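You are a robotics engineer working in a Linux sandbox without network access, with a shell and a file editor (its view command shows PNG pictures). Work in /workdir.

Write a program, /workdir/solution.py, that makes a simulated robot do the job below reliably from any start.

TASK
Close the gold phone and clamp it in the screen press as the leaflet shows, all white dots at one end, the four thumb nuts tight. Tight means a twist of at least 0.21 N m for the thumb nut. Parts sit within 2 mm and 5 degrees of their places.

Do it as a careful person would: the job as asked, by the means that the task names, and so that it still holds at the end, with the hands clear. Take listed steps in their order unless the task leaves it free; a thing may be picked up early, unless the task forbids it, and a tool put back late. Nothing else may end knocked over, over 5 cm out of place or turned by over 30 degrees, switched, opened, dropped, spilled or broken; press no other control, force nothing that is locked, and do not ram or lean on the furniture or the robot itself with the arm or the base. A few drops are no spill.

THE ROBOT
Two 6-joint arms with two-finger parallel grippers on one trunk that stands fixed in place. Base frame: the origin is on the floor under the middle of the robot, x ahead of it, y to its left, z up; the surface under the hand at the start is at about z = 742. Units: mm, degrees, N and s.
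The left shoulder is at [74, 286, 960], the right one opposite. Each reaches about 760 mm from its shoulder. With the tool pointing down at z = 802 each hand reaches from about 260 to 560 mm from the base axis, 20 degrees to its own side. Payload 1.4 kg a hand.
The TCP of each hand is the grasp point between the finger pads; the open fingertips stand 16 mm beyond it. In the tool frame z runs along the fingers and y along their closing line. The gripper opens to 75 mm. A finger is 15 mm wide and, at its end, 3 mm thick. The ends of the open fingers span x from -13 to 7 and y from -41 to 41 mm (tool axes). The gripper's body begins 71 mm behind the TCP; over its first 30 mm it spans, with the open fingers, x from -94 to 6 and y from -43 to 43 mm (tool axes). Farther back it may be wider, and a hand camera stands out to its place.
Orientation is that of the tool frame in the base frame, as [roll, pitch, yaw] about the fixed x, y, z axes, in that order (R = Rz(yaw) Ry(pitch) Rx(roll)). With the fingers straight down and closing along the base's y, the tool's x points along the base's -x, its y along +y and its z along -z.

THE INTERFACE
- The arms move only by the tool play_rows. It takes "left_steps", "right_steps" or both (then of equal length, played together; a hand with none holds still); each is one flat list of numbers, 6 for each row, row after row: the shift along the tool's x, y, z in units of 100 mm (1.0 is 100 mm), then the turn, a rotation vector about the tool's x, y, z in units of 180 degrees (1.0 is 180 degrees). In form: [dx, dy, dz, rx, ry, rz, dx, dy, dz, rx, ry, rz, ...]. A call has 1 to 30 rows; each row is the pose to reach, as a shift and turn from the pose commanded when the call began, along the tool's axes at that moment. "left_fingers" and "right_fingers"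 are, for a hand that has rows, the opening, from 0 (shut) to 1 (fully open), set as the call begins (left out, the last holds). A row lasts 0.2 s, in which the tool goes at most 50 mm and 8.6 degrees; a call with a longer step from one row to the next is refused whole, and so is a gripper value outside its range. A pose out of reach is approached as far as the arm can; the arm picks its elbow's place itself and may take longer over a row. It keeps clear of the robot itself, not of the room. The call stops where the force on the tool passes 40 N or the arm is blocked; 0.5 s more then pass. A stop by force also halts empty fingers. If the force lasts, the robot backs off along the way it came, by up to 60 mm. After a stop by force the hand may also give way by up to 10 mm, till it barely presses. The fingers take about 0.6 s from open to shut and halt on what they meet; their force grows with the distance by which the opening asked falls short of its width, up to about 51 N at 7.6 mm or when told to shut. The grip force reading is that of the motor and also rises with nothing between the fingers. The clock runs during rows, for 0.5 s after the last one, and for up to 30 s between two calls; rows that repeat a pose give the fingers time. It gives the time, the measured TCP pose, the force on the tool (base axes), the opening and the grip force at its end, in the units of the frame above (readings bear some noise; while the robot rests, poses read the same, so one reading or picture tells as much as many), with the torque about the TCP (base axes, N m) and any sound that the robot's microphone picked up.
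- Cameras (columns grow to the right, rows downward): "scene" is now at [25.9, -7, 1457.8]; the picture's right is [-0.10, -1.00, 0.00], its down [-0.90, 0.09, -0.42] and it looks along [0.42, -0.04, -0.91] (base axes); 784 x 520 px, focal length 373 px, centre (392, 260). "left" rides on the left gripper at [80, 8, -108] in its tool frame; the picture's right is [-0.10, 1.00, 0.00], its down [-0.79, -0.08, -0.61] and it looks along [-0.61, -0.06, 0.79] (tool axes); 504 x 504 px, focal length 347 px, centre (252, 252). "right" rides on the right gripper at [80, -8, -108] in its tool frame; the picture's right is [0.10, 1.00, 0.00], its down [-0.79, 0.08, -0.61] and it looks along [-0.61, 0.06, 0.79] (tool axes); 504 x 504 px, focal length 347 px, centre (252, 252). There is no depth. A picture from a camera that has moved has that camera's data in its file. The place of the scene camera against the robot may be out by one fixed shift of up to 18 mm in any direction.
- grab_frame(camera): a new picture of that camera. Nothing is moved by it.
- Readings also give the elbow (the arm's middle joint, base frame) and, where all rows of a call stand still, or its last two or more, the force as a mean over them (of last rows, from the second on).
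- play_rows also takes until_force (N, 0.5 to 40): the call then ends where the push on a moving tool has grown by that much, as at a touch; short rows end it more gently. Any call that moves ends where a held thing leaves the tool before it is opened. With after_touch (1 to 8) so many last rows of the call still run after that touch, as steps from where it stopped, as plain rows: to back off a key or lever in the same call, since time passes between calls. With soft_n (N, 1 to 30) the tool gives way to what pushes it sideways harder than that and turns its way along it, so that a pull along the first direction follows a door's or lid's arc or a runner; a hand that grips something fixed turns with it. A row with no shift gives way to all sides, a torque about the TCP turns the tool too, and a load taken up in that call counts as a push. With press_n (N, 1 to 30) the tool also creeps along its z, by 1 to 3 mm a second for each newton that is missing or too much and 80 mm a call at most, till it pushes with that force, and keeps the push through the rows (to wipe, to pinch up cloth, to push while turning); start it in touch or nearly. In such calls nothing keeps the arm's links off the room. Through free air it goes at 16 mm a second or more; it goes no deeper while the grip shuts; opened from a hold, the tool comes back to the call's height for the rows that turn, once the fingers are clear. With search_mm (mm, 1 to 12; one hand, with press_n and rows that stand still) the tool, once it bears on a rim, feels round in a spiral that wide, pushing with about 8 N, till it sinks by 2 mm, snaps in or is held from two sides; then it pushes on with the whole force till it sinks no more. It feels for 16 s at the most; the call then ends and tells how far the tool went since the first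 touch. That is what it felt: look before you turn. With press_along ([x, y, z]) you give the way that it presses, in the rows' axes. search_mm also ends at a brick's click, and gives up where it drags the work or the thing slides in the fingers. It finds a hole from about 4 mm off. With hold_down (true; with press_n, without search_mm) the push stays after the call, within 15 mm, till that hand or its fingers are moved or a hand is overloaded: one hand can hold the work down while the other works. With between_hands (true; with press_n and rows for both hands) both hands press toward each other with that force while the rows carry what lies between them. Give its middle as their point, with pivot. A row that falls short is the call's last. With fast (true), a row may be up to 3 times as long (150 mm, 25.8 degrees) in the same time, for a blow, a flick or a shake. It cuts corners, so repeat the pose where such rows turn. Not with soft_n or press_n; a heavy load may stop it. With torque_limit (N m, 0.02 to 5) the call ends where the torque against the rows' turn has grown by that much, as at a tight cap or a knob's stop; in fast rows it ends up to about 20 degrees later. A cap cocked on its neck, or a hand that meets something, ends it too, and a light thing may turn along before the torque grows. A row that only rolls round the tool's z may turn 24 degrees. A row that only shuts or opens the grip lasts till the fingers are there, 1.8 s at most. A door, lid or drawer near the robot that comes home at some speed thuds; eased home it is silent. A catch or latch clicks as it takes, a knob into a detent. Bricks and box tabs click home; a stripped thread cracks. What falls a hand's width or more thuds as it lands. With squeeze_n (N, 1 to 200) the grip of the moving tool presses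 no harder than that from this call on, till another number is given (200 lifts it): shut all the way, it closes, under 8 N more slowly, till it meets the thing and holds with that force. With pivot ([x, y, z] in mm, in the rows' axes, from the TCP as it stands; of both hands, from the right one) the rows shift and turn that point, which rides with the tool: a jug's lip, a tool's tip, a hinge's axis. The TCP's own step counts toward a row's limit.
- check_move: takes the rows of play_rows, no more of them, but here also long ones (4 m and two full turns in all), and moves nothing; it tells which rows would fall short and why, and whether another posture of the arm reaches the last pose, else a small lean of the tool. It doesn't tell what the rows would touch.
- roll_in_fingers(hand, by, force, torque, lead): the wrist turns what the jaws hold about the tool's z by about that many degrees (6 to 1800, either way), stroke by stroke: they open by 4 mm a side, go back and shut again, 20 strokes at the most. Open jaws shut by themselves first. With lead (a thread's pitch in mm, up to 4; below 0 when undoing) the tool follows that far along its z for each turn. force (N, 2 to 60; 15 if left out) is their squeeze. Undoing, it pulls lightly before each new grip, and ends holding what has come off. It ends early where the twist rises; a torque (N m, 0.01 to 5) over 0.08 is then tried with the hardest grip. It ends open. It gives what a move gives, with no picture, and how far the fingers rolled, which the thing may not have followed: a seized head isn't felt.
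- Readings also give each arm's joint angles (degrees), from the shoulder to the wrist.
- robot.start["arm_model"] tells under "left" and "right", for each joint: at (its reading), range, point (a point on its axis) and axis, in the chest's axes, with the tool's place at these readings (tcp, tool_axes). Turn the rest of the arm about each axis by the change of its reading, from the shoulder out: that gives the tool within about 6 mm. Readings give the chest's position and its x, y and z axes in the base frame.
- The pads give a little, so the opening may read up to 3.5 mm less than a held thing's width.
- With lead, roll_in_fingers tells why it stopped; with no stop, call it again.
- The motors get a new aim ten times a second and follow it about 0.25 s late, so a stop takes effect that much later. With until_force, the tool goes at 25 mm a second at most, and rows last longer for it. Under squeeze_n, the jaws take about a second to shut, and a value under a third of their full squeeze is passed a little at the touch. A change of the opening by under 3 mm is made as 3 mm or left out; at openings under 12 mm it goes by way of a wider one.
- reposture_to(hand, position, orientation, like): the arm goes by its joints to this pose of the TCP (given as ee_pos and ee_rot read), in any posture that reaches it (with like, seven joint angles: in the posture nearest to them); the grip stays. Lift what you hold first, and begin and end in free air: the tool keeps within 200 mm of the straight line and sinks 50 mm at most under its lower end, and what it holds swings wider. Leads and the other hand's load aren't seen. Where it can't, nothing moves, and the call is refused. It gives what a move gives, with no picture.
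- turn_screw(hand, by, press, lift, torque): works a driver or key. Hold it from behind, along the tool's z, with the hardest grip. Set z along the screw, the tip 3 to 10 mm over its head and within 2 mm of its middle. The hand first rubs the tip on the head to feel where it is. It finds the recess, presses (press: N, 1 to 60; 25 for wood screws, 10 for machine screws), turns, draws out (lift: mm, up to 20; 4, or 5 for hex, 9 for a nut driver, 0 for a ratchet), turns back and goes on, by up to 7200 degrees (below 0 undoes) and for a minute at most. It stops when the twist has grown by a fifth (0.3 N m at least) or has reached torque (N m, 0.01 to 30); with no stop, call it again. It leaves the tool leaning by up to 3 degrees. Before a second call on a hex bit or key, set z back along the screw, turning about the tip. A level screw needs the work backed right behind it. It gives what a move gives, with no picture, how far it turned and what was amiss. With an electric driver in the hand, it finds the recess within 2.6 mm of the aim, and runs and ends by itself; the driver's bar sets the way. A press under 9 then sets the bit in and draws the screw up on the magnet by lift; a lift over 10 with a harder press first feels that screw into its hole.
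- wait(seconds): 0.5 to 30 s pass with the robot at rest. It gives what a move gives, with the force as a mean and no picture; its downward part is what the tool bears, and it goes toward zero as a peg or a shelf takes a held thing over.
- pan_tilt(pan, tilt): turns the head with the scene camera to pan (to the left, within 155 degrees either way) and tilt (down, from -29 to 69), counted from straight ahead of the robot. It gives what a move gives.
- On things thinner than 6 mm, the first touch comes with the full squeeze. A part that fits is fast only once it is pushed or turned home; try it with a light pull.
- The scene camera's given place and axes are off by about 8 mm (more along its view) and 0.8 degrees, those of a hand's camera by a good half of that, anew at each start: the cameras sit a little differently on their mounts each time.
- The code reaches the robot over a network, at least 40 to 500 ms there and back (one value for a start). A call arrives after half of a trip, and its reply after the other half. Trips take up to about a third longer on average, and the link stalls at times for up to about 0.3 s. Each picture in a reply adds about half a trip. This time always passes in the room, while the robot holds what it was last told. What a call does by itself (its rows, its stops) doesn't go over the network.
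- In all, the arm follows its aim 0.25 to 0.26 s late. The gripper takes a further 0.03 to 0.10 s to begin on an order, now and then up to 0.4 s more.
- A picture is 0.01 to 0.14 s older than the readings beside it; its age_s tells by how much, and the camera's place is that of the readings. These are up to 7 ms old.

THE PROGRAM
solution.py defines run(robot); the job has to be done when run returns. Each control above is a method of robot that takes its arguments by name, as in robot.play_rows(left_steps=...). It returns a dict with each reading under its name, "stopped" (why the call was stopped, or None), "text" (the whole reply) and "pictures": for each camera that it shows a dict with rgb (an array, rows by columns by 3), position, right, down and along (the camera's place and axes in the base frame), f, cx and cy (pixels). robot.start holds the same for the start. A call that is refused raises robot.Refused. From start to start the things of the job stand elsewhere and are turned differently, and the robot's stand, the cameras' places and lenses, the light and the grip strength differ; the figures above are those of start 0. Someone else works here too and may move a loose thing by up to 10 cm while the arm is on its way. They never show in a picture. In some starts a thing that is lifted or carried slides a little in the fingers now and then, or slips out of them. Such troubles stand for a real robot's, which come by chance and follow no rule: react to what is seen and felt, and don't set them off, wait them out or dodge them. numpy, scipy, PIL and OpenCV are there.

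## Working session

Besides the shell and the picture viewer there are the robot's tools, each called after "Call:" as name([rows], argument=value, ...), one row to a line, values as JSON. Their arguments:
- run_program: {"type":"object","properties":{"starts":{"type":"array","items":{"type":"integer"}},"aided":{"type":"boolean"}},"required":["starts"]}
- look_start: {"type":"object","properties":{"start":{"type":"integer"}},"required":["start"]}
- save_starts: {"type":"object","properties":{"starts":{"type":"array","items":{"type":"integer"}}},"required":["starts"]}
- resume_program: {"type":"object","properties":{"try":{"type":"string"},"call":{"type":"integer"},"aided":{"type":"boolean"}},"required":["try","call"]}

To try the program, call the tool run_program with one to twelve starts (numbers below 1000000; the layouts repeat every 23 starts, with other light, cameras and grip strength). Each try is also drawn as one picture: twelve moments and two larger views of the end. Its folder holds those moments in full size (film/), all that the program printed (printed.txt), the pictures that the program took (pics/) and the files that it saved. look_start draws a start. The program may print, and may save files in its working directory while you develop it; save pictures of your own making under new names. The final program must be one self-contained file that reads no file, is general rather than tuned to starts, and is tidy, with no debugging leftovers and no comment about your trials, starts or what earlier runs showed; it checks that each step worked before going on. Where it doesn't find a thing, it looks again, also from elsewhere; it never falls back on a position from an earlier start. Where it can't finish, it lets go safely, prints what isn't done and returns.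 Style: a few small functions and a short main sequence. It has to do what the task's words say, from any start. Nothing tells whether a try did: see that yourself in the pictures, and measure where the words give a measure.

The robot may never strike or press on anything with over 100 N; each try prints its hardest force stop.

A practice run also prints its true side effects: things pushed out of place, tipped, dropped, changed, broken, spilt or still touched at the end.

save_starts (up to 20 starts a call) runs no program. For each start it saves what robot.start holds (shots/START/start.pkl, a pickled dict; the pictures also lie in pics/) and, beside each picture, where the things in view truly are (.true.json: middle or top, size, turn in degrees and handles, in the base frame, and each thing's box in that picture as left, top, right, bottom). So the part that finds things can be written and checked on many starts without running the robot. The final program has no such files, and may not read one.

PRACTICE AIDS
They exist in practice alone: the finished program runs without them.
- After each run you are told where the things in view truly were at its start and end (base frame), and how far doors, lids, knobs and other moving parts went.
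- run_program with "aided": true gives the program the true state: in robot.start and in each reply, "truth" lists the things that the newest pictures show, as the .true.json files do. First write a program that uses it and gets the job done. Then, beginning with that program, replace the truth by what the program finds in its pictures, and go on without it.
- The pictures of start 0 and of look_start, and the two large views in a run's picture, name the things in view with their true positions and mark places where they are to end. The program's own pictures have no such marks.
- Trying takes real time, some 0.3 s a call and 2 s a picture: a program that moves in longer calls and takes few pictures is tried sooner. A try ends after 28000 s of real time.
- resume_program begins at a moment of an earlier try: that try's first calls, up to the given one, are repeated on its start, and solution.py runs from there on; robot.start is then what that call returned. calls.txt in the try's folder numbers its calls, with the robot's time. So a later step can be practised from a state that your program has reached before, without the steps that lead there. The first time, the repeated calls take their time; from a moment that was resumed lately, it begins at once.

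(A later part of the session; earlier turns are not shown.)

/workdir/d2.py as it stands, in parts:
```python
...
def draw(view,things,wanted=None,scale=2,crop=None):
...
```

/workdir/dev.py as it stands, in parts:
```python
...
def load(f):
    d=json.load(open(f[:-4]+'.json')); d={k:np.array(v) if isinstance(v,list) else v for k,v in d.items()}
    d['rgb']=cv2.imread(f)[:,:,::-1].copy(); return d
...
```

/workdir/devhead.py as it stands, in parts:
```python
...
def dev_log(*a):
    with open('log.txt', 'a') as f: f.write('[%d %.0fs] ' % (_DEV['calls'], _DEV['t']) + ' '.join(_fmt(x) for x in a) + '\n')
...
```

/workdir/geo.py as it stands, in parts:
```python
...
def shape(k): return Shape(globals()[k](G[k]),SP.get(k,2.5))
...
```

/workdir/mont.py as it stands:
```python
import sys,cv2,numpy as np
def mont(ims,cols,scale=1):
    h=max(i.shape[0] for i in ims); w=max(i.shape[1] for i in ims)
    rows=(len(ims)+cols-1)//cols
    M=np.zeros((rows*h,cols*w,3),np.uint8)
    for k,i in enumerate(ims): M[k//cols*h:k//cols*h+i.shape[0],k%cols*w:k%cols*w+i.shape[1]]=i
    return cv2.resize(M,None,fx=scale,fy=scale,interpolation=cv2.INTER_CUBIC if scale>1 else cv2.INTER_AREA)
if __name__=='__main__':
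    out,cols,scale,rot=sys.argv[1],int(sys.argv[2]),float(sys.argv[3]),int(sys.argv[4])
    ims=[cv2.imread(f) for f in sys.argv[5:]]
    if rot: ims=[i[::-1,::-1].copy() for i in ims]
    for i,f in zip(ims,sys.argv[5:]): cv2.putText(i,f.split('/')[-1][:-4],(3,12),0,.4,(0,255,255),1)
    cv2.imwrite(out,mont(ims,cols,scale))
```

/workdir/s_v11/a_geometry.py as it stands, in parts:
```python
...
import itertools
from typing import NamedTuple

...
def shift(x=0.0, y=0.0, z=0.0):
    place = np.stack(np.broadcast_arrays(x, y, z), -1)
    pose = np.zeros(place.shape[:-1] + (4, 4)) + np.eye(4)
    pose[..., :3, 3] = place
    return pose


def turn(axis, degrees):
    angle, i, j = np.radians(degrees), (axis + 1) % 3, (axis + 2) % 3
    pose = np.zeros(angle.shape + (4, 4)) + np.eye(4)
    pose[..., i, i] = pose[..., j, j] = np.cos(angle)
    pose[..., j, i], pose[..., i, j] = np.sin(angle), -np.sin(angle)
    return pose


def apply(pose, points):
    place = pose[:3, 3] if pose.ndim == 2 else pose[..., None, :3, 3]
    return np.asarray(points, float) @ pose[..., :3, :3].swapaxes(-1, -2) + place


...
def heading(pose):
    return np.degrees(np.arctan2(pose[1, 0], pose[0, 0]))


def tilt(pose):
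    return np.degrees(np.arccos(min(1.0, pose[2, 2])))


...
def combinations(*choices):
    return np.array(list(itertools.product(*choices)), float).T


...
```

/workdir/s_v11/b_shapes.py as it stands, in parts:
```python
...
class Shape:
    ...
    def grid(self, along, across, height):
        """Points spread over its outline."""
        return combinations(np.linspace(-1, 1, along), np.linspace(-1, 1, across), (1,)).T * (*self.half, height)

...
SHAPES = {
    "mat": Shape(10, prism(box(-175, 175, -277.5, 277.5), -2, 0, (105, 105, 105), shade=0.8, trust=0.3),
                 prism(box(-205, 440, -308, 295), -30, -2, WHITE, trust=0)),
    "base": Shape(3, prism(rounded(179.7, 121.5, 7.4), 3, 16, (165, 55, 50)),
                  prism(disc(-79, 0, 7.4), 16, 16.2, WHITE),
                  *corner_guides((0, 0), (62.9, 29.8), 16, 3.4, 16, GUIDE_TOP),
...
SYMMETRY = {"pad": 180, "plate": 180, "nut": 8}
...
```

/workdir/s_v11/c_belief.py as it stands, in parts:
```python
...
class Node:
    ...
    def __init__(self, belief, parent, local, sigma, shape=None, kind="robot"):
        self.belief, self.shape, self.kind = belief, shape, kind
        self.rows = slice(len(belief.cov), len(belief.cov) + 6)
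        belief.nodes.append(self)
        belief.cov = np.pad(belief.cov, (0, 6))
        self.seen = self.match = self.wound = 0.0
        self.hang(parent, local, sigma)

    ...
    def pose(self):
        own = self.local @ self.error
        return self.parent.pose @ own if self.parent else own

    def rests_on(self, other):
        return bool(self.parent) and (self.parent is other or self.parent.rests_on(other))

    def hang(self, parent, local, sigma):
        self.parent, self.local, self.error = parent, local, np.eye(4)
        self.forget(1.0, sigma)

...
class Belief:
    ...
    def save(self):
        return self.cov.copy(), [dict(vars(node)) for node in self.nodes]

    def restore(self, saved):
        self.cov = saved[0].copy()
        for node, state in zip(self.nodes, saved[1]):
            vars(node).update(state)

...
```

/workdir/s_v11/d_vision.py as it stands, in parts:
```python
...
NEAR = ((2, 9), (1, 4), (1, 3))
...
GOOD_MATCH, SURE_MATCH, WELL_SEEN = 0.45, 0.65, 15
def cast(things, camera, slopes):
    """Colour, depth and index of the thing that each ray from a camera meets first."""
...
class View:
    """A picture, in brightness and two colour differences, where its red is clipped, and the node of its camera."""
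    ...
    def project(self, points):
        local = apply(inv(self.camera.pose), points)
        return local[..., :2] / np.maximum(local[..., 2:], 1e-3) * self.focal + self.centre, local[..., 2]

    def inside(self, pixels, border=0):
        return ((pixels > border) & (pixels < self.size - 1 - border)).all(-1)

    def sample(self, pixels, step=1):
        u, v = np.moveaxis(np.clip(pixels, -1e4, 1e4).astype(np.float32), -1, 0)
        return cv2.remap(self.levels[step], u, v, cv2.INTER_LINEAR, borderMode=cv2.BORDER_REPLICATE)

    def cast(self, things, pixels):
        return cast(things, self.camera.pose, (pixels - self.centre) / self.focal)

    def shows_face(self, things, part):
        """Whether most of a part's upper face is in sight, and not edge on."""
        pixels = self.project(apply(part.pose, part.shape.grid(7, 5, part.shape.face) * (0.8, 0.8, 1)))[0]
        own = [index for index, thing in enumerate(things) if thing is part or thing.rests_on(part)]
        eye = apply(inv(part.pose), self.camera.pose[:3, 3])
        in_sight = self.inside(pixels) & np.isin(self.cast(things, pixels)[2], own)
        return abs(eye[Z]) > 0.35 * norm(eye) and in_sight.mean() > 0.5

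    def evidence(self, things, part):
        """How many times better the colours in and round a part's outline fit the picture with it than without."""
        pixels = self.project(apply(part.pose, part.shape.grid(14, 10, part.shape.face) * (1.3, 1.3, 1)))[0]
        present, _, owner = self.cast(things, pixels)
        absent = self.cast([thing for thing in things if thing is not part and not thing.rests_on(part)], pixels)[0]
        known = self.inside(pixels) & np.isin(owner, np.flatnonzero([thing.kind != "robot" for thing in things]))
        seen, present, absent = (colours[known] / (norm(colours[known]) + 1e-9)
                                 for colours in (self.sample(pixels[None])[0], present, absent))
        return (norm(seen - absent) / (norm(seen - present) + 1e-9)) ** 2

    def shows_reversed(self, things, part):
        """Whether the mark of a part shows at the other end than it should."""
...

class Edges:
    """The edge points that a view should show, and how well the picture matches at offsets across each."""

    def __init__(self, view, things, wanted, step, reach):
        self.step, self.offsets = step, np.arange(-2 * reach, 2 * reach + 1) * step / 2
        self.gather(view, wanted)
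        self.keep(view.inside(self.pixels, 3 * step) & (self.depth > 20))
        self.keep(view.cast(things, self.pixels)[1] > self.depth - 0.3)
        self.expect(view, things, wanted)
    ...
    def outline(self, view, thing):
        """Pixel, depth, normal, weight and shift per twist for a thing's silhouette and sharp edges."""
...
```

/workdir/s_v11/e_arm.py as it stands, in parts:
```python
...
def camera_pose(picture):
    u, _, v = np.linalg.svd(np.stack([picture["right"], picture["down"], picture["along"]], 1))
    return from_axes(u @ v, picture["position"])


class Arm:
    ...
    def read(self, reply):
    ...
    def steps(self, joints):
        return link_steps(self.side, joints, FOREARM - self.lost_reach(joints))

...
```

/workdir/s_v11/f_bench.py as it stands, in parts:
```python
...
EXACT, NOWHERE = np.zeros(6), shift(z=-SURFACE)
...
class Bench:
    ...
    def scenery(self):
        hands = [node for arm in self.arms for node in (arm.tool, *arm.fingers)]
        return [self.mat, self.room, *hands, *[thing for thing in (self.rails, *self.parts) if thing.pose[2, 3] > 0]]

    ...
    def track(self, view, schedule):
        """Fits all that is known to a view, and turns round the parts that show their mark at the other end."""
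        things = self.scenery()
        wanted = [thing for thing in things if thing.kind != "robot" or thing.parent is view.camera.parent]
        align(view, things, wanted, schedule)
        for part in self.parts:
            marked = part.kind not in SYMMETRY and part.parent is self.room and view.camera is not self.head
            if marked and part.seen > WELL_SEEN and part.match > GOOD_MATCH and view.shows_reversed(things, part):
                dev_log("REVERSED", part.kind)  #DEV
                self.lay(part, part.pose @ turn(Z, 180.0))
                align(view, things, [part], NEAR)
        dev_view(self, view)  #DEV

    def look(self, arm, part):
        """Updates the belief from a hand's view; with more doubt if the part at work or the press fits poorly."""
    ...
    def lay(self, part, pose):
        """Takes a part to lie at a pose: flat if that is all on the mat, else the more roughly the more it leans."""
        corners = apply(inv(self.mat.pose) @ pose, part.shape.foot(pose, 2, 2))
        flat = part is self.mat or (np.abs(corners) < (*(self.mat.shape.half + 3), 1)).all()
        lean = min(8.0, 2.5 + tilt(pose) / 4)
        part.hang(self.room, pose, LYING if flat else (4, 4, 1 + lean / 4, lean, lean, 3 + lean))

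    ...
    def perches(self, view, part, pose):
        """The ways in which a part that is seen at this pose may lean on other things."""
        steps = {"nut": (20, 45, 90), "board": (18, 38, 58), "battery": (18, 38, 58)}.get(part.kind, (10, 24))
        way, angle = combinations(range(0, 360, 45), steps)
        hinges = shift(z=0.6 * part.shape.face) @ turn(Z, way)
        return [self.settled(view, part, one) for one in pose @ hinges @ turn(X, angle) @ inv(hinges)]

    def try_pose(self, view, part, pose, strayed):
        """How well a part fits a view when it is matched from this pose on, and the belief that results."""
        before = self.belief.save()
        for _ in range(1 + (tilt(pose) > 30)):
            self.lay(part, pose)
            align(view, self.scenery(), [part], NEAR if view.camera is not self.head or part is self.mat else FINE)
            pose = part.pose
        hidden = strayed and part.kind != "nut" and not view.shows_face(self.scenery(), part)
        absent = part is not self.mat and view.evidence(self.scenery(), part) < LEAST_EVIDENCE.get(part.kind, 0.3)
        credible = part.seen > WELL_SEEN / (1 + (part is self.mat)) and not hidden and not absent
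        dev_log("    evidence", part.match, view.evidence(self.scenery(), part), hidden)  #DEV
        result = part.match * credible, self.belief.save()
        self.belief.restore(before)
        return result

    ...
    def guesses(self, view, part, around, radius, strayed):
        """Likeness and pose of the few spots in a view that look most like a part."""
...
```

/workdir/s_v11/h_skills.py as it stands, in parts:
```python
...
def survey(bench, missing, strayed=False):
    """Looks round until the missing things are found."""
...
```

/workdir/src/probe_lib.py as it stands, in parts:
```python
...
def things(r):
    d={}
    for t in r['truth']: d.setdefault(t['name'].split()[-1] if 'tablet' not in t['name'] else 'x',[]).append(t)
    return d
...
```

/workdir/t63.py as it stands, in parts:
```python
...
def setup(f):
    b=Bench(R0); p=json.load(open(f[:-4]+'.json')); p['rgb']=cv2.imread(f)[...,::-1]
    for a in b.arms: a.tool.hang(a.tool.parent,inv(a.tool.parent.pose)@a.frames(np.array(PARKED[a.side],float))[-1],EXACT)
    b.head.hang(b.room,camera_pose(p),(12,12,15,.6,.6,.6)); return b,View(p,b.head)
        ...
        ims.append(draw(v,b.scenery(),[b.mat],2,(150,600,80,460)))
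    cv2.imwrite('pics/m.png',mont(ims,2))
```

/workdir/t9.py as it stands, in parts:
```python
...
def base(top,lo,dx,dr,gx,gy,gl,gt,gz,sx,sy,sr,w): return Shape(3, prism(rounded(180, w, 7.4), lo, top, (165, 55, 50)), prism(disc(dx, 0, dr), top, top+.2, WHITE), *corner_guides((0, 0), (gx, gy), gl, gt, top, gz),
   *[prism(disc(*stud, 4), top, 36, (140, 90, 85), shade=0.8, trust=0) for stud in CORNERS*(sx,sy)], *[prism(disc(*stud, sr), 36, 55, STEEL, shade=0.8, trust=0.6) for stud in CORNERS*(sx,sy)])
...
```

```bash
cd /workdir && grep -h REVERSED runs/0[345]*/log.txt | awk '{print $NF}' | sort | uniq -c; cat > t71.py <<'E'
from d2 import *
D=pickle.load(open('rev0.pkl','rb'))+pickle.load(open('rev1.pkl','rb'))
W={k:np.ptp(SHAPES[k].solids[1].corners,axis=0)[:2].min() for k in ('base','phone','screen','battery','board')}
def score(d):
    k=d['known']; s,a,b=(d[n][k].astype(float) for n in ('seen','one','other'))
    n=(norm(a-b,axis=1)>20).sum()
    px=float(np.mean(d['scale'][k]))*W[d['kind']]
    s,a,b=(x/(norm(x)+1e-9) for x in (s,a,b))
    r=(norm(s-b)/(norm(s-a)+1e-9))**2
    t=2*((s-(a+b)/2)*(a-b)).sum()/(((a-b)**2).sum()+1e-9)
    return r,t,n,px,k.sum(),norm(a-b)
for d in D: d['s']=score(d)
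if __name__=='__main__':
  for k in W:
    E=[d for d in D if d['kind']==k]
    print(k,len(E),'wrong',sum(d['right'] is False for d in E),'old fires on right',[(d['run'],d['pic']) for d in E if d['old'] and d['right'] and d['free'] and not d['head']])
    for lo,hi in ((0,3),(3,5),(5,8),(8,14),(14,999)):
      for nlo,nhi in ((1,10),(10,999)):
        S=np.array([d['s'] for d in E if d['right'] and lo<=d['s'][3]<hi and nlo<=d['s'][2]<nhi])
        if len(S): print('   px',lo,hi,'n',nlo,len(S),'ratio',np.percentile(S[:,0],(0,.5,2,10,50)),'t',np.percentile(S[:,1],(0,.5,2,10,50)))
    print('   wrong:',[(d['run'][4:],d['pic'],d['head'],*np.round(d['s'][:4],1).tolist()) for d in E if d['right'] is False][:12])
E
python3 t71.py
```

```text
     20 phone
base 2811 wrong 0 old fires on right []
   px 0 3 n 1 37 ratio [0.8  0.8  0.8  0.96 1.32] t [-0.24 -0.24 -0.24 -0.05  0.28]
   px 0 3 n 10 46 ratio [0.83 0.86 0.97 1.06 1.67] t [-0.11 -0.09 -0.02  0.05  0.4 ]
   px 3 5 n 1 30 ratio [0.92 0.92 0.94 1.37 1.93] t [-0.12 -0.12 -0.11  0.23  0.59]
   px 3 5 n 10 132 ratio [0.91 0.97 1.07 2.19 4.78] t [-0.1  -0.03  0.07  0.5   0.86]
   px 5 8 n 1 40 ratio [0.59 0.66 0.89 1.33 2.5 ] t [-0.96 -0.78 -0.25  0.34  0.68]
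   px 5 8 n 10 202 ratio [1.34 1.48 1.96 2.89 6.25] t [0.26 0.35 0.46 0.6  0.83]
   px 8 14 n 1 110 ratio [0.93 1.   1.08 1.74 4.33] t [-0.33 -0.13  0.09  0.49  0.77]
   px 8 14 n 10 389 ratio [1.57 1.73 1.95 3.95 8.68] t [0.38 0.45 0.6  0.73 0.87]
   px 14 999 n 1 416 ratio [0.4  0.89 1.26 1.83 4.16] t [-0.6  -0.17  0.23  0.53  0.83]
   px 14 999 n 10 1038 ratio [1.31 1.74 1.97 2.71 6.24] t [0.27 0.36 0.48 0.65 0.91]
   wrong: []
phone 1735 wrong 23 old fires on right []
   px 0 3 n 1 42 ratio [0.78 0.78 0.8  0.95 1.12] t [-2.03 -1.79 -1.05 -0.19  0.6 ]
   px 0 3 n 10 248 ratio [0.5  0.54 0.92 1.55 2.11] t [-0.57 -0.53 -0.08  0.39  0.66]
   px 3 5 n 1 51 ratio [0.74 0.77 0.85 0.99 1.29] t [-1.68 -1.42 -0.66 -0.32  0.93]
   px 3 5 n 10 216 ratio [0.51 0.73 1.07 1.41 2.15] t [-1.31 -0.46  0.06  0.33  0.72]
   px 5 8 n 1 8 ratio [0.8  0.81 0.83 0.92 1.09] t [-0.39 -0.38 -0.35 -0.18  0.37]
   px 5 8 n 10 190 ratio [1.06 1.08 1.11 1.56 2.61] t [0.04 0.05 0.09 0.34 0.66]
   px 8 14 n 1 20 ratio [0.31 0.32 0.36 0.67 1.83] t [-0.65 -0.65 -0.64 -0.44  0.87]
   px 8 14 n 10 678 ratio [0.61 0.76 0.93 1.91 4.93] t [-0.39 -0.19 -0.05  0.42  0.91]
   px 14 999 n 1 12 ratio [0.72 0.73 0.75 0.85 1.  ] t [-1.35 -1.32 -1.23 -0.77 -0.04]
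   px 14 999 n 10 63 ratio [3.4  3.61 4.14 5.24 7.75] t [0.8  0.8  0.8  0.93 1.11]
   wrong: [('start76', 5, False, 0.6, -0.5, 35.0, 2.1), ('start76', 6, False, 0.8, -0.2, 16.0, 3.9), ('start76', 7, False, 0.5, -0.9, 25.0, 1.6), ('start76', 8, False, 1.0, 0.0, 0.0, 2.8), ('start76', 9, False, 0.5, -0.8, 26.0, 2.0), ('start76', 10, False, 0.6, -0.5, 13.0, 3.7), ('start76', 11, False, 0.7, -0.9, 6.0, 3.3), ('start76', 13, False, 0.4, -1.0, 30.0, 3.1), ('start76', 14, False, 1.0, 61.5, 0.0, 3.4), ('start76', 16, False, 1.0, -0.9, 1.0, 3.5), ('start58', 3, False, 0.4, -0.9, 37.0, 2.4), ('start58', 5, False, 1.0, 0.0, 0.0, 2.4)]
screen 1389 wrong 0 old fires on right []
   px 0 3 n 1 6 ratio [ 0.81  0.81  0.82  0.83 10.77] t [-0.08 -0.08 -0.08 -0.07  0.52]
   px 0 3 n 10 462 ratio [0.05 0.11 0.2  0.63 2.93] t [-1.09 -0.78 -0.54 -0.19  0.46]
   px 3 5 n 1 1 ratio [7.84 7.84 7.84 7.84 7.84] t [0.81 0.81 0.81 0.81 0.81]
   px 3 5 n 10 345 ratio [0.33 0.5  0.84 1.47 4.74] t [-0.5  -0.29 -0.09  0.16  0.58]
   px 5 8 n 10 116 ratio [ 0.59  0.87  2.58  3.56 10.22] t [-0.17 -0.05  0.3   0.48  0.75]
   px 8 14 n 10 398 ratio [ 0.04  2.12  2.55  8.04 14.46] t [-1.02  0.47  0.58  0.79  0.99]
   px 14 999 n 1 8 ratio [3.45 3.47 3.54 3.89 5.83] t [0.92 0.93 0.96 1.12 1.31]
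   px 14 999 n 10 24 ratio [1.78 1.79 1.83 1.9  7.73] t [0.95 0.95 0.96 1.02 1.23]
   wrong: []
battery 1462 wrong 0 old fires on right []
   px 0 3 n 1 5 ratio [1.31 1.31 1.31 1.31 1.82] t [0.11 0.11 0.12 0.15 0.29]
   px 0 3 n 10 168 ratio [0.1  0.35 0.83 1.98 5.15] t [-0.75 -0.46 -0.07  0.28  0.63]
   px 3 5 n 1 7 ratio [2.14 2.22 2.43 3.58 6.6 ] t [0.38 0.38 0.4  0.48 0.77]
   px 3 5 n 10 231 ratio [ 3.31  3.5   4.51  6.64 10.5 ] t [0.42 0.46 0.56 0.69 0.81]
   px 5 8 n 1 8 ratio [11.74 11.77 11.85 12.29 16.01] t [0.76 0.76 0.77 0.8  0.94]
   px 5 8 n 10 280 ratio [ 2.64  5.65  7.92 12.16 17.61] t [0.32 0.61 0.7  0.77 0.89]
   px 8 14 n 1 7 ratio [ 8.58  8.76  9.29 12.13 41.74] t [0.72 0.73 0.73 0.78 0.92]
   px 8 14 n 10 482 ratio [ 2.66  4.93  7.44  9.51 22.47] t [0.58 0.65 0.74 0.83 0.93]
   px 14 999 n 1 1 ratio [39.32 39.32 39.32 39.32 39.32] t [0.93 0.93 0.93 0.93 0.93]
   px 14 999 n 10 270 ratio [ 2.88  5.02  6.    7.25 10.49] t [0.41 0.75 0.8  0.89 0.94]
   wrong: []
board 1412 wrong 0 old fires on right []
   px 0 3 n 1 16 ratio [0.33 0.33 0.34 0.42 0.6 ] t [-1.05 -1.02 -0.95 -0.7  -0.44]
   px 0 3 n 10 247 ratio [0.16 0.29 0.56 1.47 2.54] t [-0.68 -0.55 -0.24  0.19  0.47]
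   px 3 5 n 1 5 ratio [0.26 0.26 0.28 0.35 0.69] t [-0.35 -0.35 -0.35 -0.34 -0.15]
   px 3 5 n 10 295 ratio [1.24 1.74 2.19 3.19 5.7 ] t [0.09 0.26 0.35 0.5  0.73]
   px 5 8 n 1 3 ratio [6.44 6.48 6.58 7.14 9.94] t [0.58 0.59 0.59 0.61 0.72]
   px 5 8 n 10 249 ratio [1.91 2.93 3.86 5.57 8.46] t [0.3  0.48 0.58 0.72 0.84]
   px 8 14 n 1 4 ratio [4.39 4.43 4.54 5.16 7.56] t [0.87 0.87 0.87 0.89 0.95]
   px 8 14 n 10 570 ratio [1.34 2.96 3.76 5.44 9.01] t [0.12 0.49 0.61 0.77 0.94]
   px 14 999 n 10 16 ratio [ 1.41  1.43  1.48  2.92 19.97] t [0.14 0.15 0.16 0.37 1.01]
   wrong: []
```

```bash
cd /workdir && cat > t72.py <<'E'
from t71 import *
for k in ('phone','screen'):
    print(k,[(d['run'],d['pic'],d['held'],d['free'],round(d['match'],2),*np.round(d['s'][:5],1).tolist()) for d in D if d['kind']==k and d['right'] and d['s'][3]>5 and d['s'][2]>=10 and d['s'][0]<0.85])
def vote(d,lo,hi):
    r,t,n,px,*_=d['s']
    return np.clip(np.log(r+1e-9),-1.5,1.5)*np.interp(px,(lo,hi),(0,1))*(n>=10)
for lo,hi in ((2,6),(2,8),(1,7),(3,6)):
  print(lo,hi)
  for k in W:
    worst=[];at=[];last=[]
    for run in sorted({d['run'] for d in D}):
        E=[d for d in D if d['run']==run and d['kind']==k]
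        sign=1;V=[]
        for d in E:
            if d['right'] is not None: sign=1 if d['right'] else -1
            V.append(sign*vote(d,lo,hi))
        if not V: continue
        c=np.r_[0,np.cumsum(V)]; worst.append((round(float((c-np.maximum.accumulate(c)).min()),2),run[9:]))
        h=[i for i,d in enumerate(E) if d['held']]
        if k=='base':
            p=[d['pic'] for d in D if d['run']==run and d['kind']=='phone' and d['held']]
            h=[i for i,d in enumerate(E) if p and d['pic']>=p[0]]
        if h: at.append((round(float(c[h[0]]),2),run[9:])); last.append(round(float(c[h[0]]-c[max(0,h[0]-2)]),2))
    print('  ',k,'drawdown',sorted(worst)[:4],'before pick',sorted(at)[:5],'last two',sorted(last)[:5])
E
python3 t72.py
```

```text
phone [('044_start88', 23, True, False, np.float64(0.95), 0.8, -0.1, 53.0, 13.4, 128.0), ('044_start88', 36, False, False, np.float64(0.81), 0.7, -0.3, 40.0, 9.5, 94.0), ('044_start88', 37, False, False, np.float64(0.81), 0.6, -0.4, 51.0, 9.7, 112.0), ('038_start63', 22, True, False, np.float64(0.94), 0.8, -0.2, 55.0, 13.3, 128.0), ('038_start71', 28, True, False, np.float64(0.87), 0.8, -0.2, 54.0, 12.7, 128.0), ('038_start71', 29, True, False, np.float64(0.85), 0.7, -0.2, 54.0, 12.8, 128.0), ('038_start71', 30, True, False, np.float64(0.85), 0.7, -0.2, 54.0, 12.8, 128.0), ('038_start71', 49, False, False, np.float64(0.78), 0.8, -0.2, 54.0, 11.4, 116.0)]
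screen [('043_start74', 62, False, True, np.float64(0.55), 0.0, -1.0, 15.0, 11.0, 62.0), ('038_start61', 21, False, True, np.float64(0.6), 0.6, -0.2, 16.0, 5.2, 64.0)]
2 6
   base drawdown [(-0.04, '81'), (0.0, '23'), (0.0, '26'), (0.0, '31')] before pick [(10.29, '87'), (11.86, '41'), (12.95, '93'), (13.92, '74'), (13.93, '80')] last two [0.0, 1.14, 1.33, 1.35, 1.4]
   phone drawdown [(-0.85, '71'), (-0.85, '88'), (-0.4, '91'), (-0.29, '33')] before pick [(1.43, '83'), (1.65, '60'), (1.7, '72'), (1.96, '59'), (2.05, '91')] last two [0.8, 1.02, 1.06, 1.11, 1.11]
   screen drawdown [(-1.5, '74'), (-0.76, '38'), (-0.52, '84'), (-0.43, '61')] before pick [(3.57, '82'), (3.7, '78'), (4.23, '32'), (4.24, '83'), (4.4, '60')] last two [0.98, 1.15, 1.33, 1.36, 1.37]
   battery drawdown [(0.0, '23'), (0.0, '26'), (0.0, '31'), (0.0, '32')] before pick [(7.87, '72'), (8.31, '26'), (8.81, '86'), (9.1, '89'), (10.08, '63')] last two [3.0, 3.0, 3.0, 3.0, 3.0]
   board drawdown [(-0.14, '75'), (-0.01, '58'), (0.0, '23'), (0.0, '26')] before pick [(2.15, '83'), (2.17, '60'), (2.49, '31'), (2.79, '90'), (2.81, '41')] last two [1.69, 1.92, 2.15, 2.17, 2.49]
2 8
   base drawdown [(-0.02, '81'), (0.0, '23'), (0.0, '26'), (0.0, '31')] before pick [(9.64, '87'), (11.02, '41'), (11.79, '93'), (12.86, '80'), (12.87, '74')] last two [0.0, 0.76, 0.89, 0.93, 1.35]
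   phone drawdown [(-0.85, '71'), (-0.85, '88'), (-0.27, '91'), (-0.22, '65')] before pick [(0.96, '83'), (1.1, '60'), (1.13, '72'), (1.3, '59'), (1.4, '26')] last two [0.53, 0.68, 0.74, 0.74, 0.78]
   screen drawdown [(-1.5, '74'), (-0.51, '38'), (-0.35, '84'), (-0.29, '61')] before pick [(2.38, '82'), (2.47, '78'), (2.82, '32'), (2.84, '83'), (2.93, '60')] last two [0.66, 0.76, 0.89, 0.91, 0.91]
   battery drawdown [(0.0, '23'), (0.0, '26'), (0.0, '31'), (0.0, '32')] before pick [(6.25, '72'), (6.54, '26'), (7.37, '86'), (8.28, '63'), (8.57, '89')] last two [3.0, 3.0, 3.0, 3.0, 3.0]
   board drawdown [(-0.1, '75'), (-0.01, '58'), (0.0, '23'), (0.0, '26')] before pick [(1.43, '83'), (1.45, '60'), (1.87, '41'), (2.08, '87'), (2.16, '31')] last two [1.12, 1.28, 1.43, 1.45, 1.72]
1 7
   base drawdown [(-0.04, '81'), (0.0, '23'), (-0.0, '26'), (0.0, '31')] before pick [(10.17, '87'), (11.57, '41'), (12.91, '93'), (13.61, '74'), (13.73, '80')] last two [0.0, 1.01, 1.13, 1.18, 1.35]
   phone drawdown [(-0.85, '71'), (-0.85, '88'), (-0.57, '91'), (-0.3, '33')] before pick [(1.89, '83'), (1.89, '91'), (1.96, '60'), (2.23, '72'), (2.29, '84')] last two [0.87, 0.97, 1.02, 1.04, 1.05]
   screen drawdown [(-1.5, '74'), (-0.7, '38'), (-0.5, '84'), (-0.41, '26')] before pick [(4.03, '82'), (4.47, '56'), (4.52, '60'), (4.67, '78'), (4.83, '33')] last two [1.02, 1.11, 1.31, 1.32, 1.34]
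   battery drawdown [(-0.08, '26'), (-0.04, '75'), (0.0, '23'), (0.0, '31')] before pick [(8.47, '72'), (9.18, '26'), (9.58, '86'), (10.03, '63'), (10.13, '89')] last two [3.0, 3.0, 3.0, 3.0, 3.0]
   board drawdown [(-0.3, '75'), (-0.13, '57'), (-0.06, '74'), (-0.04, '58')] before pick [(2.43, '83'), (2.53, '60'), (2.67, '31'), (2.73, '90'), (2.81, '57')] last two [1.62, 1.78, 1.93, 1.95, 2.22]
3 6
   base drawdown [(-0.02, '81'), (0.0, '23'), (0.0, '26'), (0.0, '31')] before pick [(9.92, '87'), (11.66, '41'), (12.12, '93'), (13.65, '80'), (13.74, '74')] last two [0.0, 1.02, 1.3, 1.35, 1.37]
   phone drawdown [(-0.85, '71'), (-0.85, '88'), (-0.22, '65'), (-0.2, '63')] before pick [(0.71, '83'), (0.99, '72'), (1.04, '60'), (1.19, '59'), (1.33, '73')] last two [0.39, 0.79, 0.79, 0.86, 0.89]
   screen drawdown [(-1.5, '74'), (-0.65, '38'), (-0.4, '61'), (-0.39, '84')] before pick [(2.21, '82'), (2.25, '78'), (2.67, '32'), (2.83, '83'), (3.18, '33')] last two [0.59, 0.84, 0.88, 0.99, 1.03]
   battery drawdown [(0.0, '23'), (0.0, '26'), (0.0, '31'), (0.0, '32')] before pick [(5.72, '26'), (5.91, '72'), (7.05, '86'), (7.5, '89'), (8.6, '63')] last two [3.0, 3.0, 3.0, 3.0, 3.0]
   board drawdown [(0.0, '23'), (0.0, '26'), (0.0, '31'), (0.0, '32')] before pick [(1.87, '83'), (1.9, '60'), (2.32, '31'), (2.7, '41'), (2.73, '90')] last two [1.25, 1.57, 1.87, 1.9, 2.32]
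```

```bash
cd /workdir && python3 - <<'E'
import re
def sub(f,a,b):
    s=open(f).read(); assert s.count(a)==1,(f,a,s.count(a)); open(f,'w').write(s.replace(a,b))
s=open('s/d_vision.py').read()
i=s.index('    def evidence(self'); j=s.index('class Edges:')
s=s[:i]+'''    def odds(self, pixels, one, other):
        """How many times better one set of colours fits these pixels than another."""
        seen, one, other = (colours / (norm(colours) + 1e-9) for colours in (self.sample(pixels[None])[0], one, other))
        return (norm(seen - other) / (norm(seen - one) + 1e-9)) ** 2

    def evidence(self, things, part):
        """The odds that a part is there, by the colours in and round its outline."""
        pixels = self.project(apply(part.pose, part.shape.grid(14, 10, part.shape.face) * (1.3, 1.3, 1)))[0]
        present, _, owner = self.cast(things, pixels)
        absent = self.cast([thing for thing in things if thing is not part and not thing.rests_on(part)], pixels)[0]
        known = self.inside(pixels) & np.isin(owner, np.flatnonzero([thing.kind != "robot" for thing in things]))
        return self.odds(pixels[known], present[known], absent[known]) if known.any() else 0.0

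    def vote(self, things, part):
        """Above 0 if a part's mark shows at the end where it should, below 0 if not; the more the larger it is seen."""
        mark = part.shape.solids[1].corners
        size, span = np.ptp(mark, axis=0), np.linspace(-1, 1, 8)
        points = mark.mean(0) + combinations(span, span, (0,)).T * (size / 2 + 0.3 * size[X])
        pixels = self.project(apply(part.pose, np.vstack([points, points * (-1, -1, 1)])))[0]
        twin = SimpleNamespace(pose=part.pose @ turn(Z, 180.0), shape=part.shape, kind=part.kind)
        believed, _, owner = self.cast(things, pixels)
        turned, _, twin_owner = self.cast([twin if thing is part else thing for thing in things], pixels)
        known = self.inside(pixels) & (owner == things.index(part)) & (owner == twin_owner)
        if (norm(believed - turned, axis=1)[known] > 20).sum() < 10:
            return 0.0
        sights = apply(inv(part.pose), self.camera.pose[:3, 3]) - np.vstack([points, points * (-1, -1, 1)])[known]
        clarity = np.interp(np.mean(self.focal * size[X] * sights[:, Z] / (sights ** 2).sum(1)), (2, 6), (0, 1))
        return clarity * np.log(np.clip(self.odds(pixels[known], believed[known], turned[known]), 0.22, 4.5))


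'''+s[j:]
s=s.replace('''        points = mark.mean(0) + combinations(span, span, (0,)).T * (size / 2 + 0.3 * size[X])
        pixels = self.project(apply(part.pose, np.vstack([points, points * (-1, -1, 1)])))[0]
''','''        patch = mark.mean(0) + combinations(span, span, (0,)).T * (size / 2 + 0.3 * size[X])
        points = np.vstack([patch, patch * (-1, -1, 1)])
        pixels = self.project(apply(part.pose, points))[0]
''').replace("- np.vstack([points, points * (-1, -1, 1)])[known]","- points[known]")
open('s/d_vision.py','w').write(s)
sub('s/a_geometry.py','from typing import NamedTuple','from types import SimpleNamespace\nfrom typing import NamedTuple')
sub('s/c_belief.py','self.seen = self.match = self.wound = 0.0','self.seen = self.match = self.votes = self.wound = 0.0')
sub('s/f_bench.py','''            marked = part.kind not in SYMMETRY and part.parent is self.room and view.camera is not self.head
            if marked and part.seen > WELL_SEEN and part.match > GOOD_MATCH and view.shows_reversed(things, part):
                dev_log("REVERSED", part.kind)  #DEV
                self.lay(part, part.pose @ turn(Z, 180.0))
''','''            marked = part.kind not in SYMMETRY and part.parent is self.room
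            if marked and part.seen > WELL_SEEN and part.match > GOOD_MATCH:
                part.votes += view.vote(things, part)
            if part.votes < -0.6:
                dev_log("REVERSED", part.kind)  #DEV
                part.votes *= -1
                self.lay(part, part.pose @ turn(Z, 180.0))
''')
sub('s/f_bench.py','''        before = self.belief.save()
        for _ in range(1 + (tilt(pose) > 30)):''','''        before, part.votes = self.belief.save(), 0.0
        for _ in range(1 + (tilt(pose) > 30)):''')
E
grep -n "def miss" -A8 s/e_arm.py; grep -n "def steer" -A28 s/e_arm.py; grep -n check_press s/*.py
cat > t73.py <<'E'
from t63 import *
def load(f):
    p=json.load(open(f[:-4]+'.json')); p['rgb']=cv2.imread(f)[...,::-1]; return p
def head(b,f):
    p=load(f); b.head.hang(b.room,camera_pose(p),(12,12,15,.6,.6,.6)); return View(p,b.head)
def quiet(): d2.dev_log=d2.dev_find=d2.dev_view=lambda *a:0
def prep(run):
    b,v=setup(f'runs/{run}/pics/006_scene.png'); d2.views=lambda *a:[v]; survey(b,[b.mat,*b.parts]); return b
if __name__=='__main__':
    log,find=d2.dev_log,d2.dev_find; quiet()
    R='058_start148'; b=prep(R); b.parts[2].hang(b.base,shift(z=16.5),EXACT)
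    b.lay(b.phone,b.base.pose@shift(0,-40,24)); ims=[]
    s0=b.belief.save()
    for n in (127,130,133):
        b.belief.restore(s0)
        v=head(b,f'runs/{R}/pics/{n}_scene.png'); b.track(v,NEAR); d2.dev_log=lambda *a: 0 if 'evidence' in a[0] else log(*a); d2.dev_find=lambda *a:0
        print(n,b.base.pose[:3,3],[(round(float(l),2),P[:3,3],round(heading(P))) for l,P in b.guesses(v,b.phone,b.mat.pose[:3,3],370,True)])
        b.find(v,b.phone,b.mat.pose[:3,3],370,True); quiet()
        c=v.project(b.base.pose[:3,3])[0]
        ims.append(draw(v,b.scenery(),[b.base],4,(c[0]-80,c[0]+60,c[1]-60,c[1]+80)))
    cv2.imwrite('pics/m.png',mont(ims,3))
E
python3 t73.py
```

```text
129:    def miss(self, pose):
130-        """Shift and turn, in the room's axes, from where the tool truly is to a pose."""
131-        tool = self.tool.pose
132-        return np.r_[pose[:3, 3] - tool[:3, 3], to_twist(pose @ inv(tool))[3:]]
133-
134-    def lever(self):
135-        """The tool's shift and turn for a degree of each joint."""
136-        return 10 * np.array([self.miss(pose) for pose in self.frames(self.joints + 0.1 * np.eye(6))[-1]]).T
137-
158:    def steer(self, pose, beside, above, tries=10):
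159-        """Goes straight to a pose and corrects the aim until the readings agree, within these margins."""
160-        if norm(self.miss(pose) * (1, 1, 1, 3, 3, 3)) > 7:
161-            self.follow([self.solve(pose)], pace=5)
162-        for _ in range(tries):
163-            miss = self.miss(pose)
164-            dev_log("    steer", miss)  #DEV
165-            if norm(np.delete(miss * HEED, Z)) < beside and abs(miss[Z]) < above:
166-                return
167-            change, lag = self.correction(np.clip(miss, -4, 4)), self.aim - self.joints - self.sag()
168-            way = np.sign(change.round(6))
169-            lag = np.where(way, way * np.maximum(way * lag, 0.6 * FRICTION) + 0.8 * change, np.clip(lag, -IDLE, IDLE))
170-            self.ease(self.joints + self.sag() + np.clip(lag, -FRICTION - 1.2, FRICTION + 1.2))
171-
172-    def fingers_to(self, opening, squeeze=200.0):
173-        return {self.side + "_fingers": min(1.0, opening / FULL_OPENING), "squeeze_n": squeeze}
174-
175-    def grip(self, opening, squeeze=200.0):
176-        self.relax()
177-        self.play([self.aim], **self.fingers_to(opening, squeeze))
s/i_parts.py:100:def check_press(bench):
s/i_parts.py:126:        check_press(bench)
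s/j_nuts.py:35:    check_press(bench)
127 [494.34 143.34 742.  ] [(0.14, array([366.86, 141.65, 742.  ]), 60), (0.14, array([366.86, 141.65, 742.  ]), -120)]
not found phone [528.84 123.22 766.15] 59.55 0.02 0.02 0.85 37
130 [494.4  143.35 742.  ] [(0.14, array([370.27, 146.69, 742.  ]), 60), (0.13, array([370.27, 146.69, 742.  ]), -120)]
not found phone [528.83 123.22 766.16] 59.55 0.02 0.03 0.85 37
133 [494.42 143.32 742.  ] [(0.16, array([365.23, 138.24, 742.  ]), 60), (0.16, array([368.59, 143.28, 742.  ]), -120)]
not found phone [528.83 123.21 766.15] 59.55 0.02 0.02 0.85 37
```

View /workdir/pics/m.png

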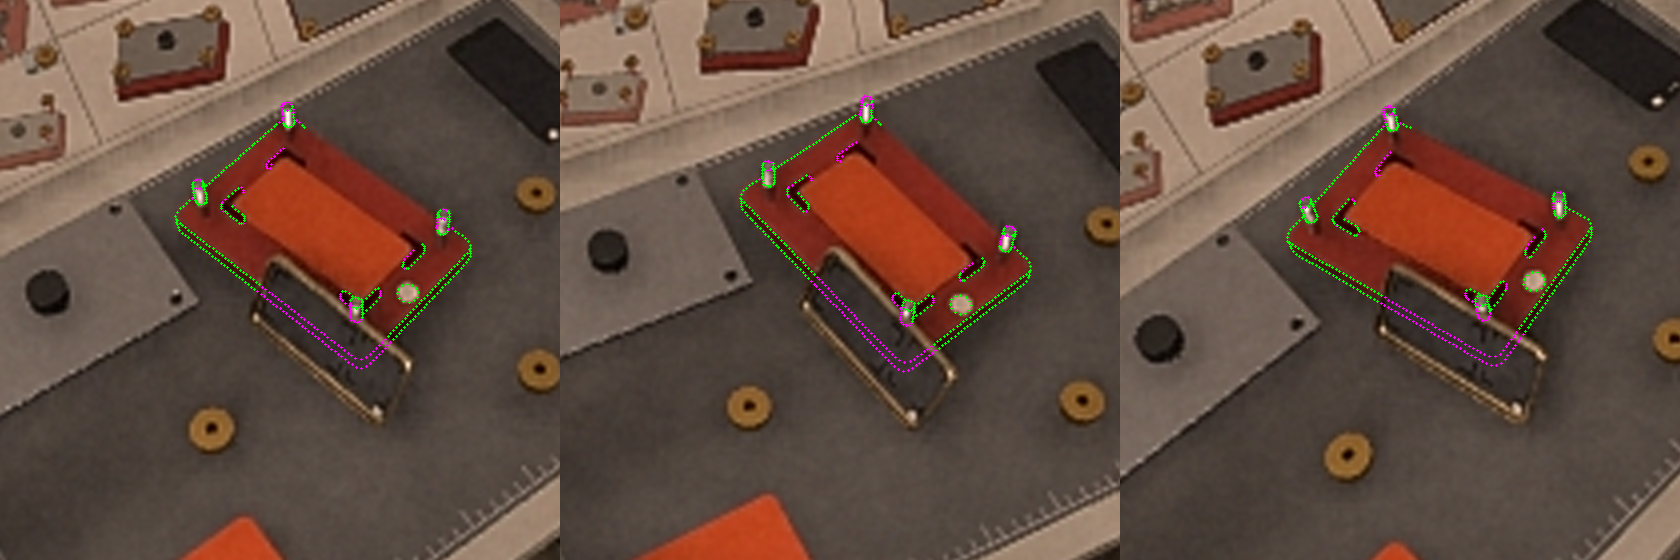

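```bash
cd /workdir && cat > ed.py <<'E'
def sub(f,a,b):
    s=open(f).read(); assert s.count(a)==1,(f,a,s.count(a)); open(f,'w').write(s.replace(a,b))
E
python3 - <<'E'
from ed import sub
sub('s/f_bench.py','''        way, angle = combinations(range(0, 360, 45), steps)
''','''        way, angle = np.c_[combinations(range(0, 360, 45), steps), combinations((0, 180), range(steps[-1] + 14, 70, 10))]
''')
E
sed -i 's/\[b.base\],4/[b.phone],4/; s/d2.dev_find=lambda \*a:0$/d2.dev_find=lambda b,p,bel,m,l: find(b,p,bel,m,l) if m>.35 else 0/' t73.py; python3 t73.py; sed -n '/^def plan_push/,/^def /p;/^def plan_turn/,/^def /p;/^def least_effort/,/^def /p' s/g_plan.py
```

```text
127 [494.34 143.34 742.  ] [(0.14, array([366.86, 141.65, 742.  ]), 60), (0.14, array([366.86, 141.65, 742.  ]), -120)]
not found phone [528.84 123.22 766.15] 59.55 0.02 0.02 0.85 53
130 [494.4  143.35 742.  ] [(0.14, array([370.27, 146.69, 742.  ]), 60), (0.13, array([370.27, 146.69, 742.  ]), -120)]
not found phone [528.83 123.22 766.16] 59.55 0.02 0.03 0.85 53
133 [494.42 143.32 742.  ] [(0.16, array([365.23, 138.24, 742.  ]), 60), (0.16, array([368.59, 143.28, 742.  ]), -120)]
not found phone [528.83 123.21 766.15] 59.55 0.02 0.02 0.85 53
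def least_effort(bench, part):
    return efforts(bench, part, part.pose[None], 10).min()


def plan_transfer(bench, part, parent, places, tried):
def plan_turn(bench, part):
    """Arm, hold, tool pose over the spot, and spot for the next move of a toppled part, if there is one."""
    holds, ends, poor = turns_of(part, part.pose)
    opening = width_in(part, np.eye(4)) + 12
    cost = np.array([strain(arm, obstacles(bench, arm, part), part.pose @ holds, opening) + poor for arm in bench.arms])
    for side, k in zip(*np.unravel_index(cost.argsort(None)[:(cost < 55).sum()], cost.shape)):
        arm, release, (later, _, useless) = bench.arms[side], ends[k] @ holds[k], turns_of(part, ends[k])
        spot = spot_for(bench, arm, part, release, ends[k] @ later[useless.argmin()] if tilt(ends[k]) > 78 else release)
        if spot is not None:
            dev_log("turn up", arm.side, tilt(part.pose), 180 - tilt(part.pose @ holds[k]), tilt(ends[k]), cost[side, k] - poor[k], poor[k])  #DEV
            return arm, holds[k], release, spot
    return None


def pushes_on(part):
def plan_push(bench, part):
    """The cost of the best push that makes a part easier to hold, and its arm, start in the part's frame and shift."""
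    starts, moves, ends = pushes_on(part)
    gains = remoteness(bench, part, part.pose[None]) - remoteness(bench, part, ends)
    room = clearance(obstacles(bench, bench.arms[0], part), apply(ends, part.shape.grid(9, 5, 1)), 0)
    crowded, least, plan = np.maximum(0, 4 - room), np.inf, None
    for arm in bench.arms:
        before, after = obstacles(bench, arm), obstacles(bench, arm, part)
        for k in np.flatnonzero((gains > 0.3) & [bench.on_bench(end, margin=20) for end in ends]):
            hands = shift(*starts[k]) @ pointing(bearing_of(arm.side, starts[k]))
            in_vain = sum(norm(start - starts[k]) < 15 for start in bench.vain_pushes)
            cost = (strain(arm, before, hands, 0) + strain(arm, after, shift(*moves[k]) @ hands, 0)
                    + poor_slide(hands, moves[k]) + crowded[k] / 3 + 2 * in_vain - gains[k])
            if cost.min() < least:
                least, plan = cost.min(), (arm, inv(part.pose) @ hands[cost.argmin()], moves[k])
                note = (arm.side, least, gains[k], crowded[k], apply(inv(part.pose), starts[k]), moves[k], heading(ends[k]), 180 - tilt(hands[cost.argmin()]), arm.solve(hands[cost.argmin()]).round())  #DEV
    dev_log("push", part.kind, *(note if plan else ["none"]))  #DEV
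    return least, plan


def plan_drag(bench, part):
```

```bash
cd /workdir && cat > t74.py <<'E'
from t73 import *
quiet()
R='058_start148'; b=prep(R); b.parts[2].hang(b.base,shift(z=16.5),EXACT)
b.lay(b.phone,b.base.pose@shift(0,-40,24)); ims=[]
v=head(b,f'runs/{R}/pics/127_scene.png'); b.track(v,NEAR); s0=b.belief.save()
G=b.guesses(v,b.phone,b.mat.pose[:3,3],370,True)
c=v.project(b.base.pose[:3,3])[0]
res=[]
for P in b.perches(v,b.phone,G[0][1])+[shift(403,122,769)@turn(Z,57.)@turn(X,a)@shift(z=-3) for a in (-40.,-50.,-60.,-70.)]:
    b.belief.restore(s0); m,bel=b.try_pose(v,b.phone,P,True); b.belief.restore(bel); p=b.phone
    print(P[:3,3],round(tilt(P)),'->',p.pose[:3,3],round(tilt(p.pose)),round(heading(p.pose)),'%.2f %.2f seen %.0f ev %.2f'%(m,p.match,p.seen,v.evidence(b.scenery(),p)),v.shows_face(b.scenery(),p))
    res.append(draw(v,b.scenery(),[b.phone],4,(c[0]-50,c[0]+40,c[1]-10,c[1]+70)))
cv2.imwrite('pics/m.png',mont(res[-12:],4))
E
python3 t74.py
```

```text
[364.98 141.05 746.  ] 10 -> [365.   141.08 745.95] 10 60 0.21 0.21 seen 134 ev 0.45 True
[362.18 140.14 752.  ] 24 -> [362.25 140.21 751.73] 24 60 0.00 0.00 seen 117 ev 0.30 True
[364.07 140.63 748.  ] 10 -> [364.06 140.71 747.95] 10 60 0.20 0.20 seen 128 ev 0.45 True
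[359.46 138.95 758.  ] 24 -> [359.54 139.09 757.79] 24 62 0.11 0.11 seen 120 ev 0.39 True
[362.33 139.9  752.  ] 10 -> [362.29 139.98 751.98] 10 60 0.20 0.20 seen 126 ev 0.48 True
[356.9 137.8 764. ] 24 -> [356.83 137.77 764.09] 24 60 0.11 0.11 seen 113 ev 0.35 True
[364.21 140.55 748.  ] 10 -> [364.19 140.59 747.99] 10 59 0.25 0.25 seen 126 ev 0.43 True
[359.78 138.76 758.  ] 24 -> [359.79 138.78 757.99] 24 57 0.00 0.22 seen 103 ev 0.28 True
[365.17 140.93 746.  ] 10 -> [365.17 140.94 746.  ] 10 60 0.22 0.22 seen 136 ev 0.39 True
[362.64 139.87 752.  ] 24 -> [362.63 139.88 752.  ] 24 60 0.00 0.26 seen 125 ev 0.29 True
[364.29 140.69 748.  ] 10 -> [364.29 140.68 748.  ] 10 60 0.27 0.27 seen 125 ev 0.41 True
[359.97 139.08 758.  ] 24 -> [359.97 139.08 758.  ] 24 62 0.00 0.22 seen 104 ev 0.26 True
[362.44 140.09 752.  ] 10 -> [362.43 140.07 751.99] 10 60 0.23 0.23 seen 137 ev 0.34 True
[357.16 138.25 764.  ] 24 -> [357.11 138.17 764.  ] 24 60 0.14 0.14 seen 132 ev 0.31 True
[364.15 140.77 748.  ] 10 -> [364.13 140.73 747.98] 10 59 0.21 0.21 seen 128 ev 0.54 True
[359.65 139.27 758.  ] 24 -> [359.49 139.02 757.86] 24 57 0.09 0.09 seen 115 ev 0.48 True
[359.41 139.23 758.  ] 38 -> [359.65 139.25 756.27] 38 60 0.00 0.00 seen 97 ev 0.11 True
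[358.48 138.95 760.  ] 48 -> [358.55 138.39 758.23] 48 60 0.00 0.00 seen 80 ev 0.08 True
[357.57 138.67 762.  ] 58 -> [357.57 138.67 762.  ] 58 60 0.00 0.00 seen 62 ev 0.05 False
[356.67 138.38 764.  ] 68 -> [356.67 138.38 764.  ] 68 60 0.00 0.00 seen 42 ev 0.04 False
[360.1  138.83 758.  ] 38 -> [360.16 138.87 757.94] 38 60 0.24 0.24 seen 108 ev 0.31 True
[359.31 138.47 760.  ] 48 -> [359.21 138.64 760.3 ] 48 60 0.00 0.03 seen 101 ev 0.22 True
[358.51 138.12 762.  ] 58 -> [362.09 135.96 765.07] 53 59 0.00 0.26 seen 94 ev 0.25 True
[357.7  137.78 764.  ] 68 -> [362.26 135.06 768.7 ] 59 59 0.00 0.27 seen 90 ev 0.23 True
[404.62 120.95 766.7 ] 40 -> [407.25 119.1  767.69] 60 58 0.74 0.74 seen 89 ev 2.66 True
[404.93 120.75 767.07] 50 -> [406.86 118.99 768.48] 60 58 0.74 0.74 seen 89 ev 2.67 True
[405.18 120.58 767.5 ] 60 -> [406.51 119.09 768.86] 61 58 0.74 0.74 seen 90 ev 2.81 True
[405.36 120.46 767.97] 70 -> [406.27 118.97 769.31] 61 57 0.75 0.75 seen 91 ev 2.84 True
```

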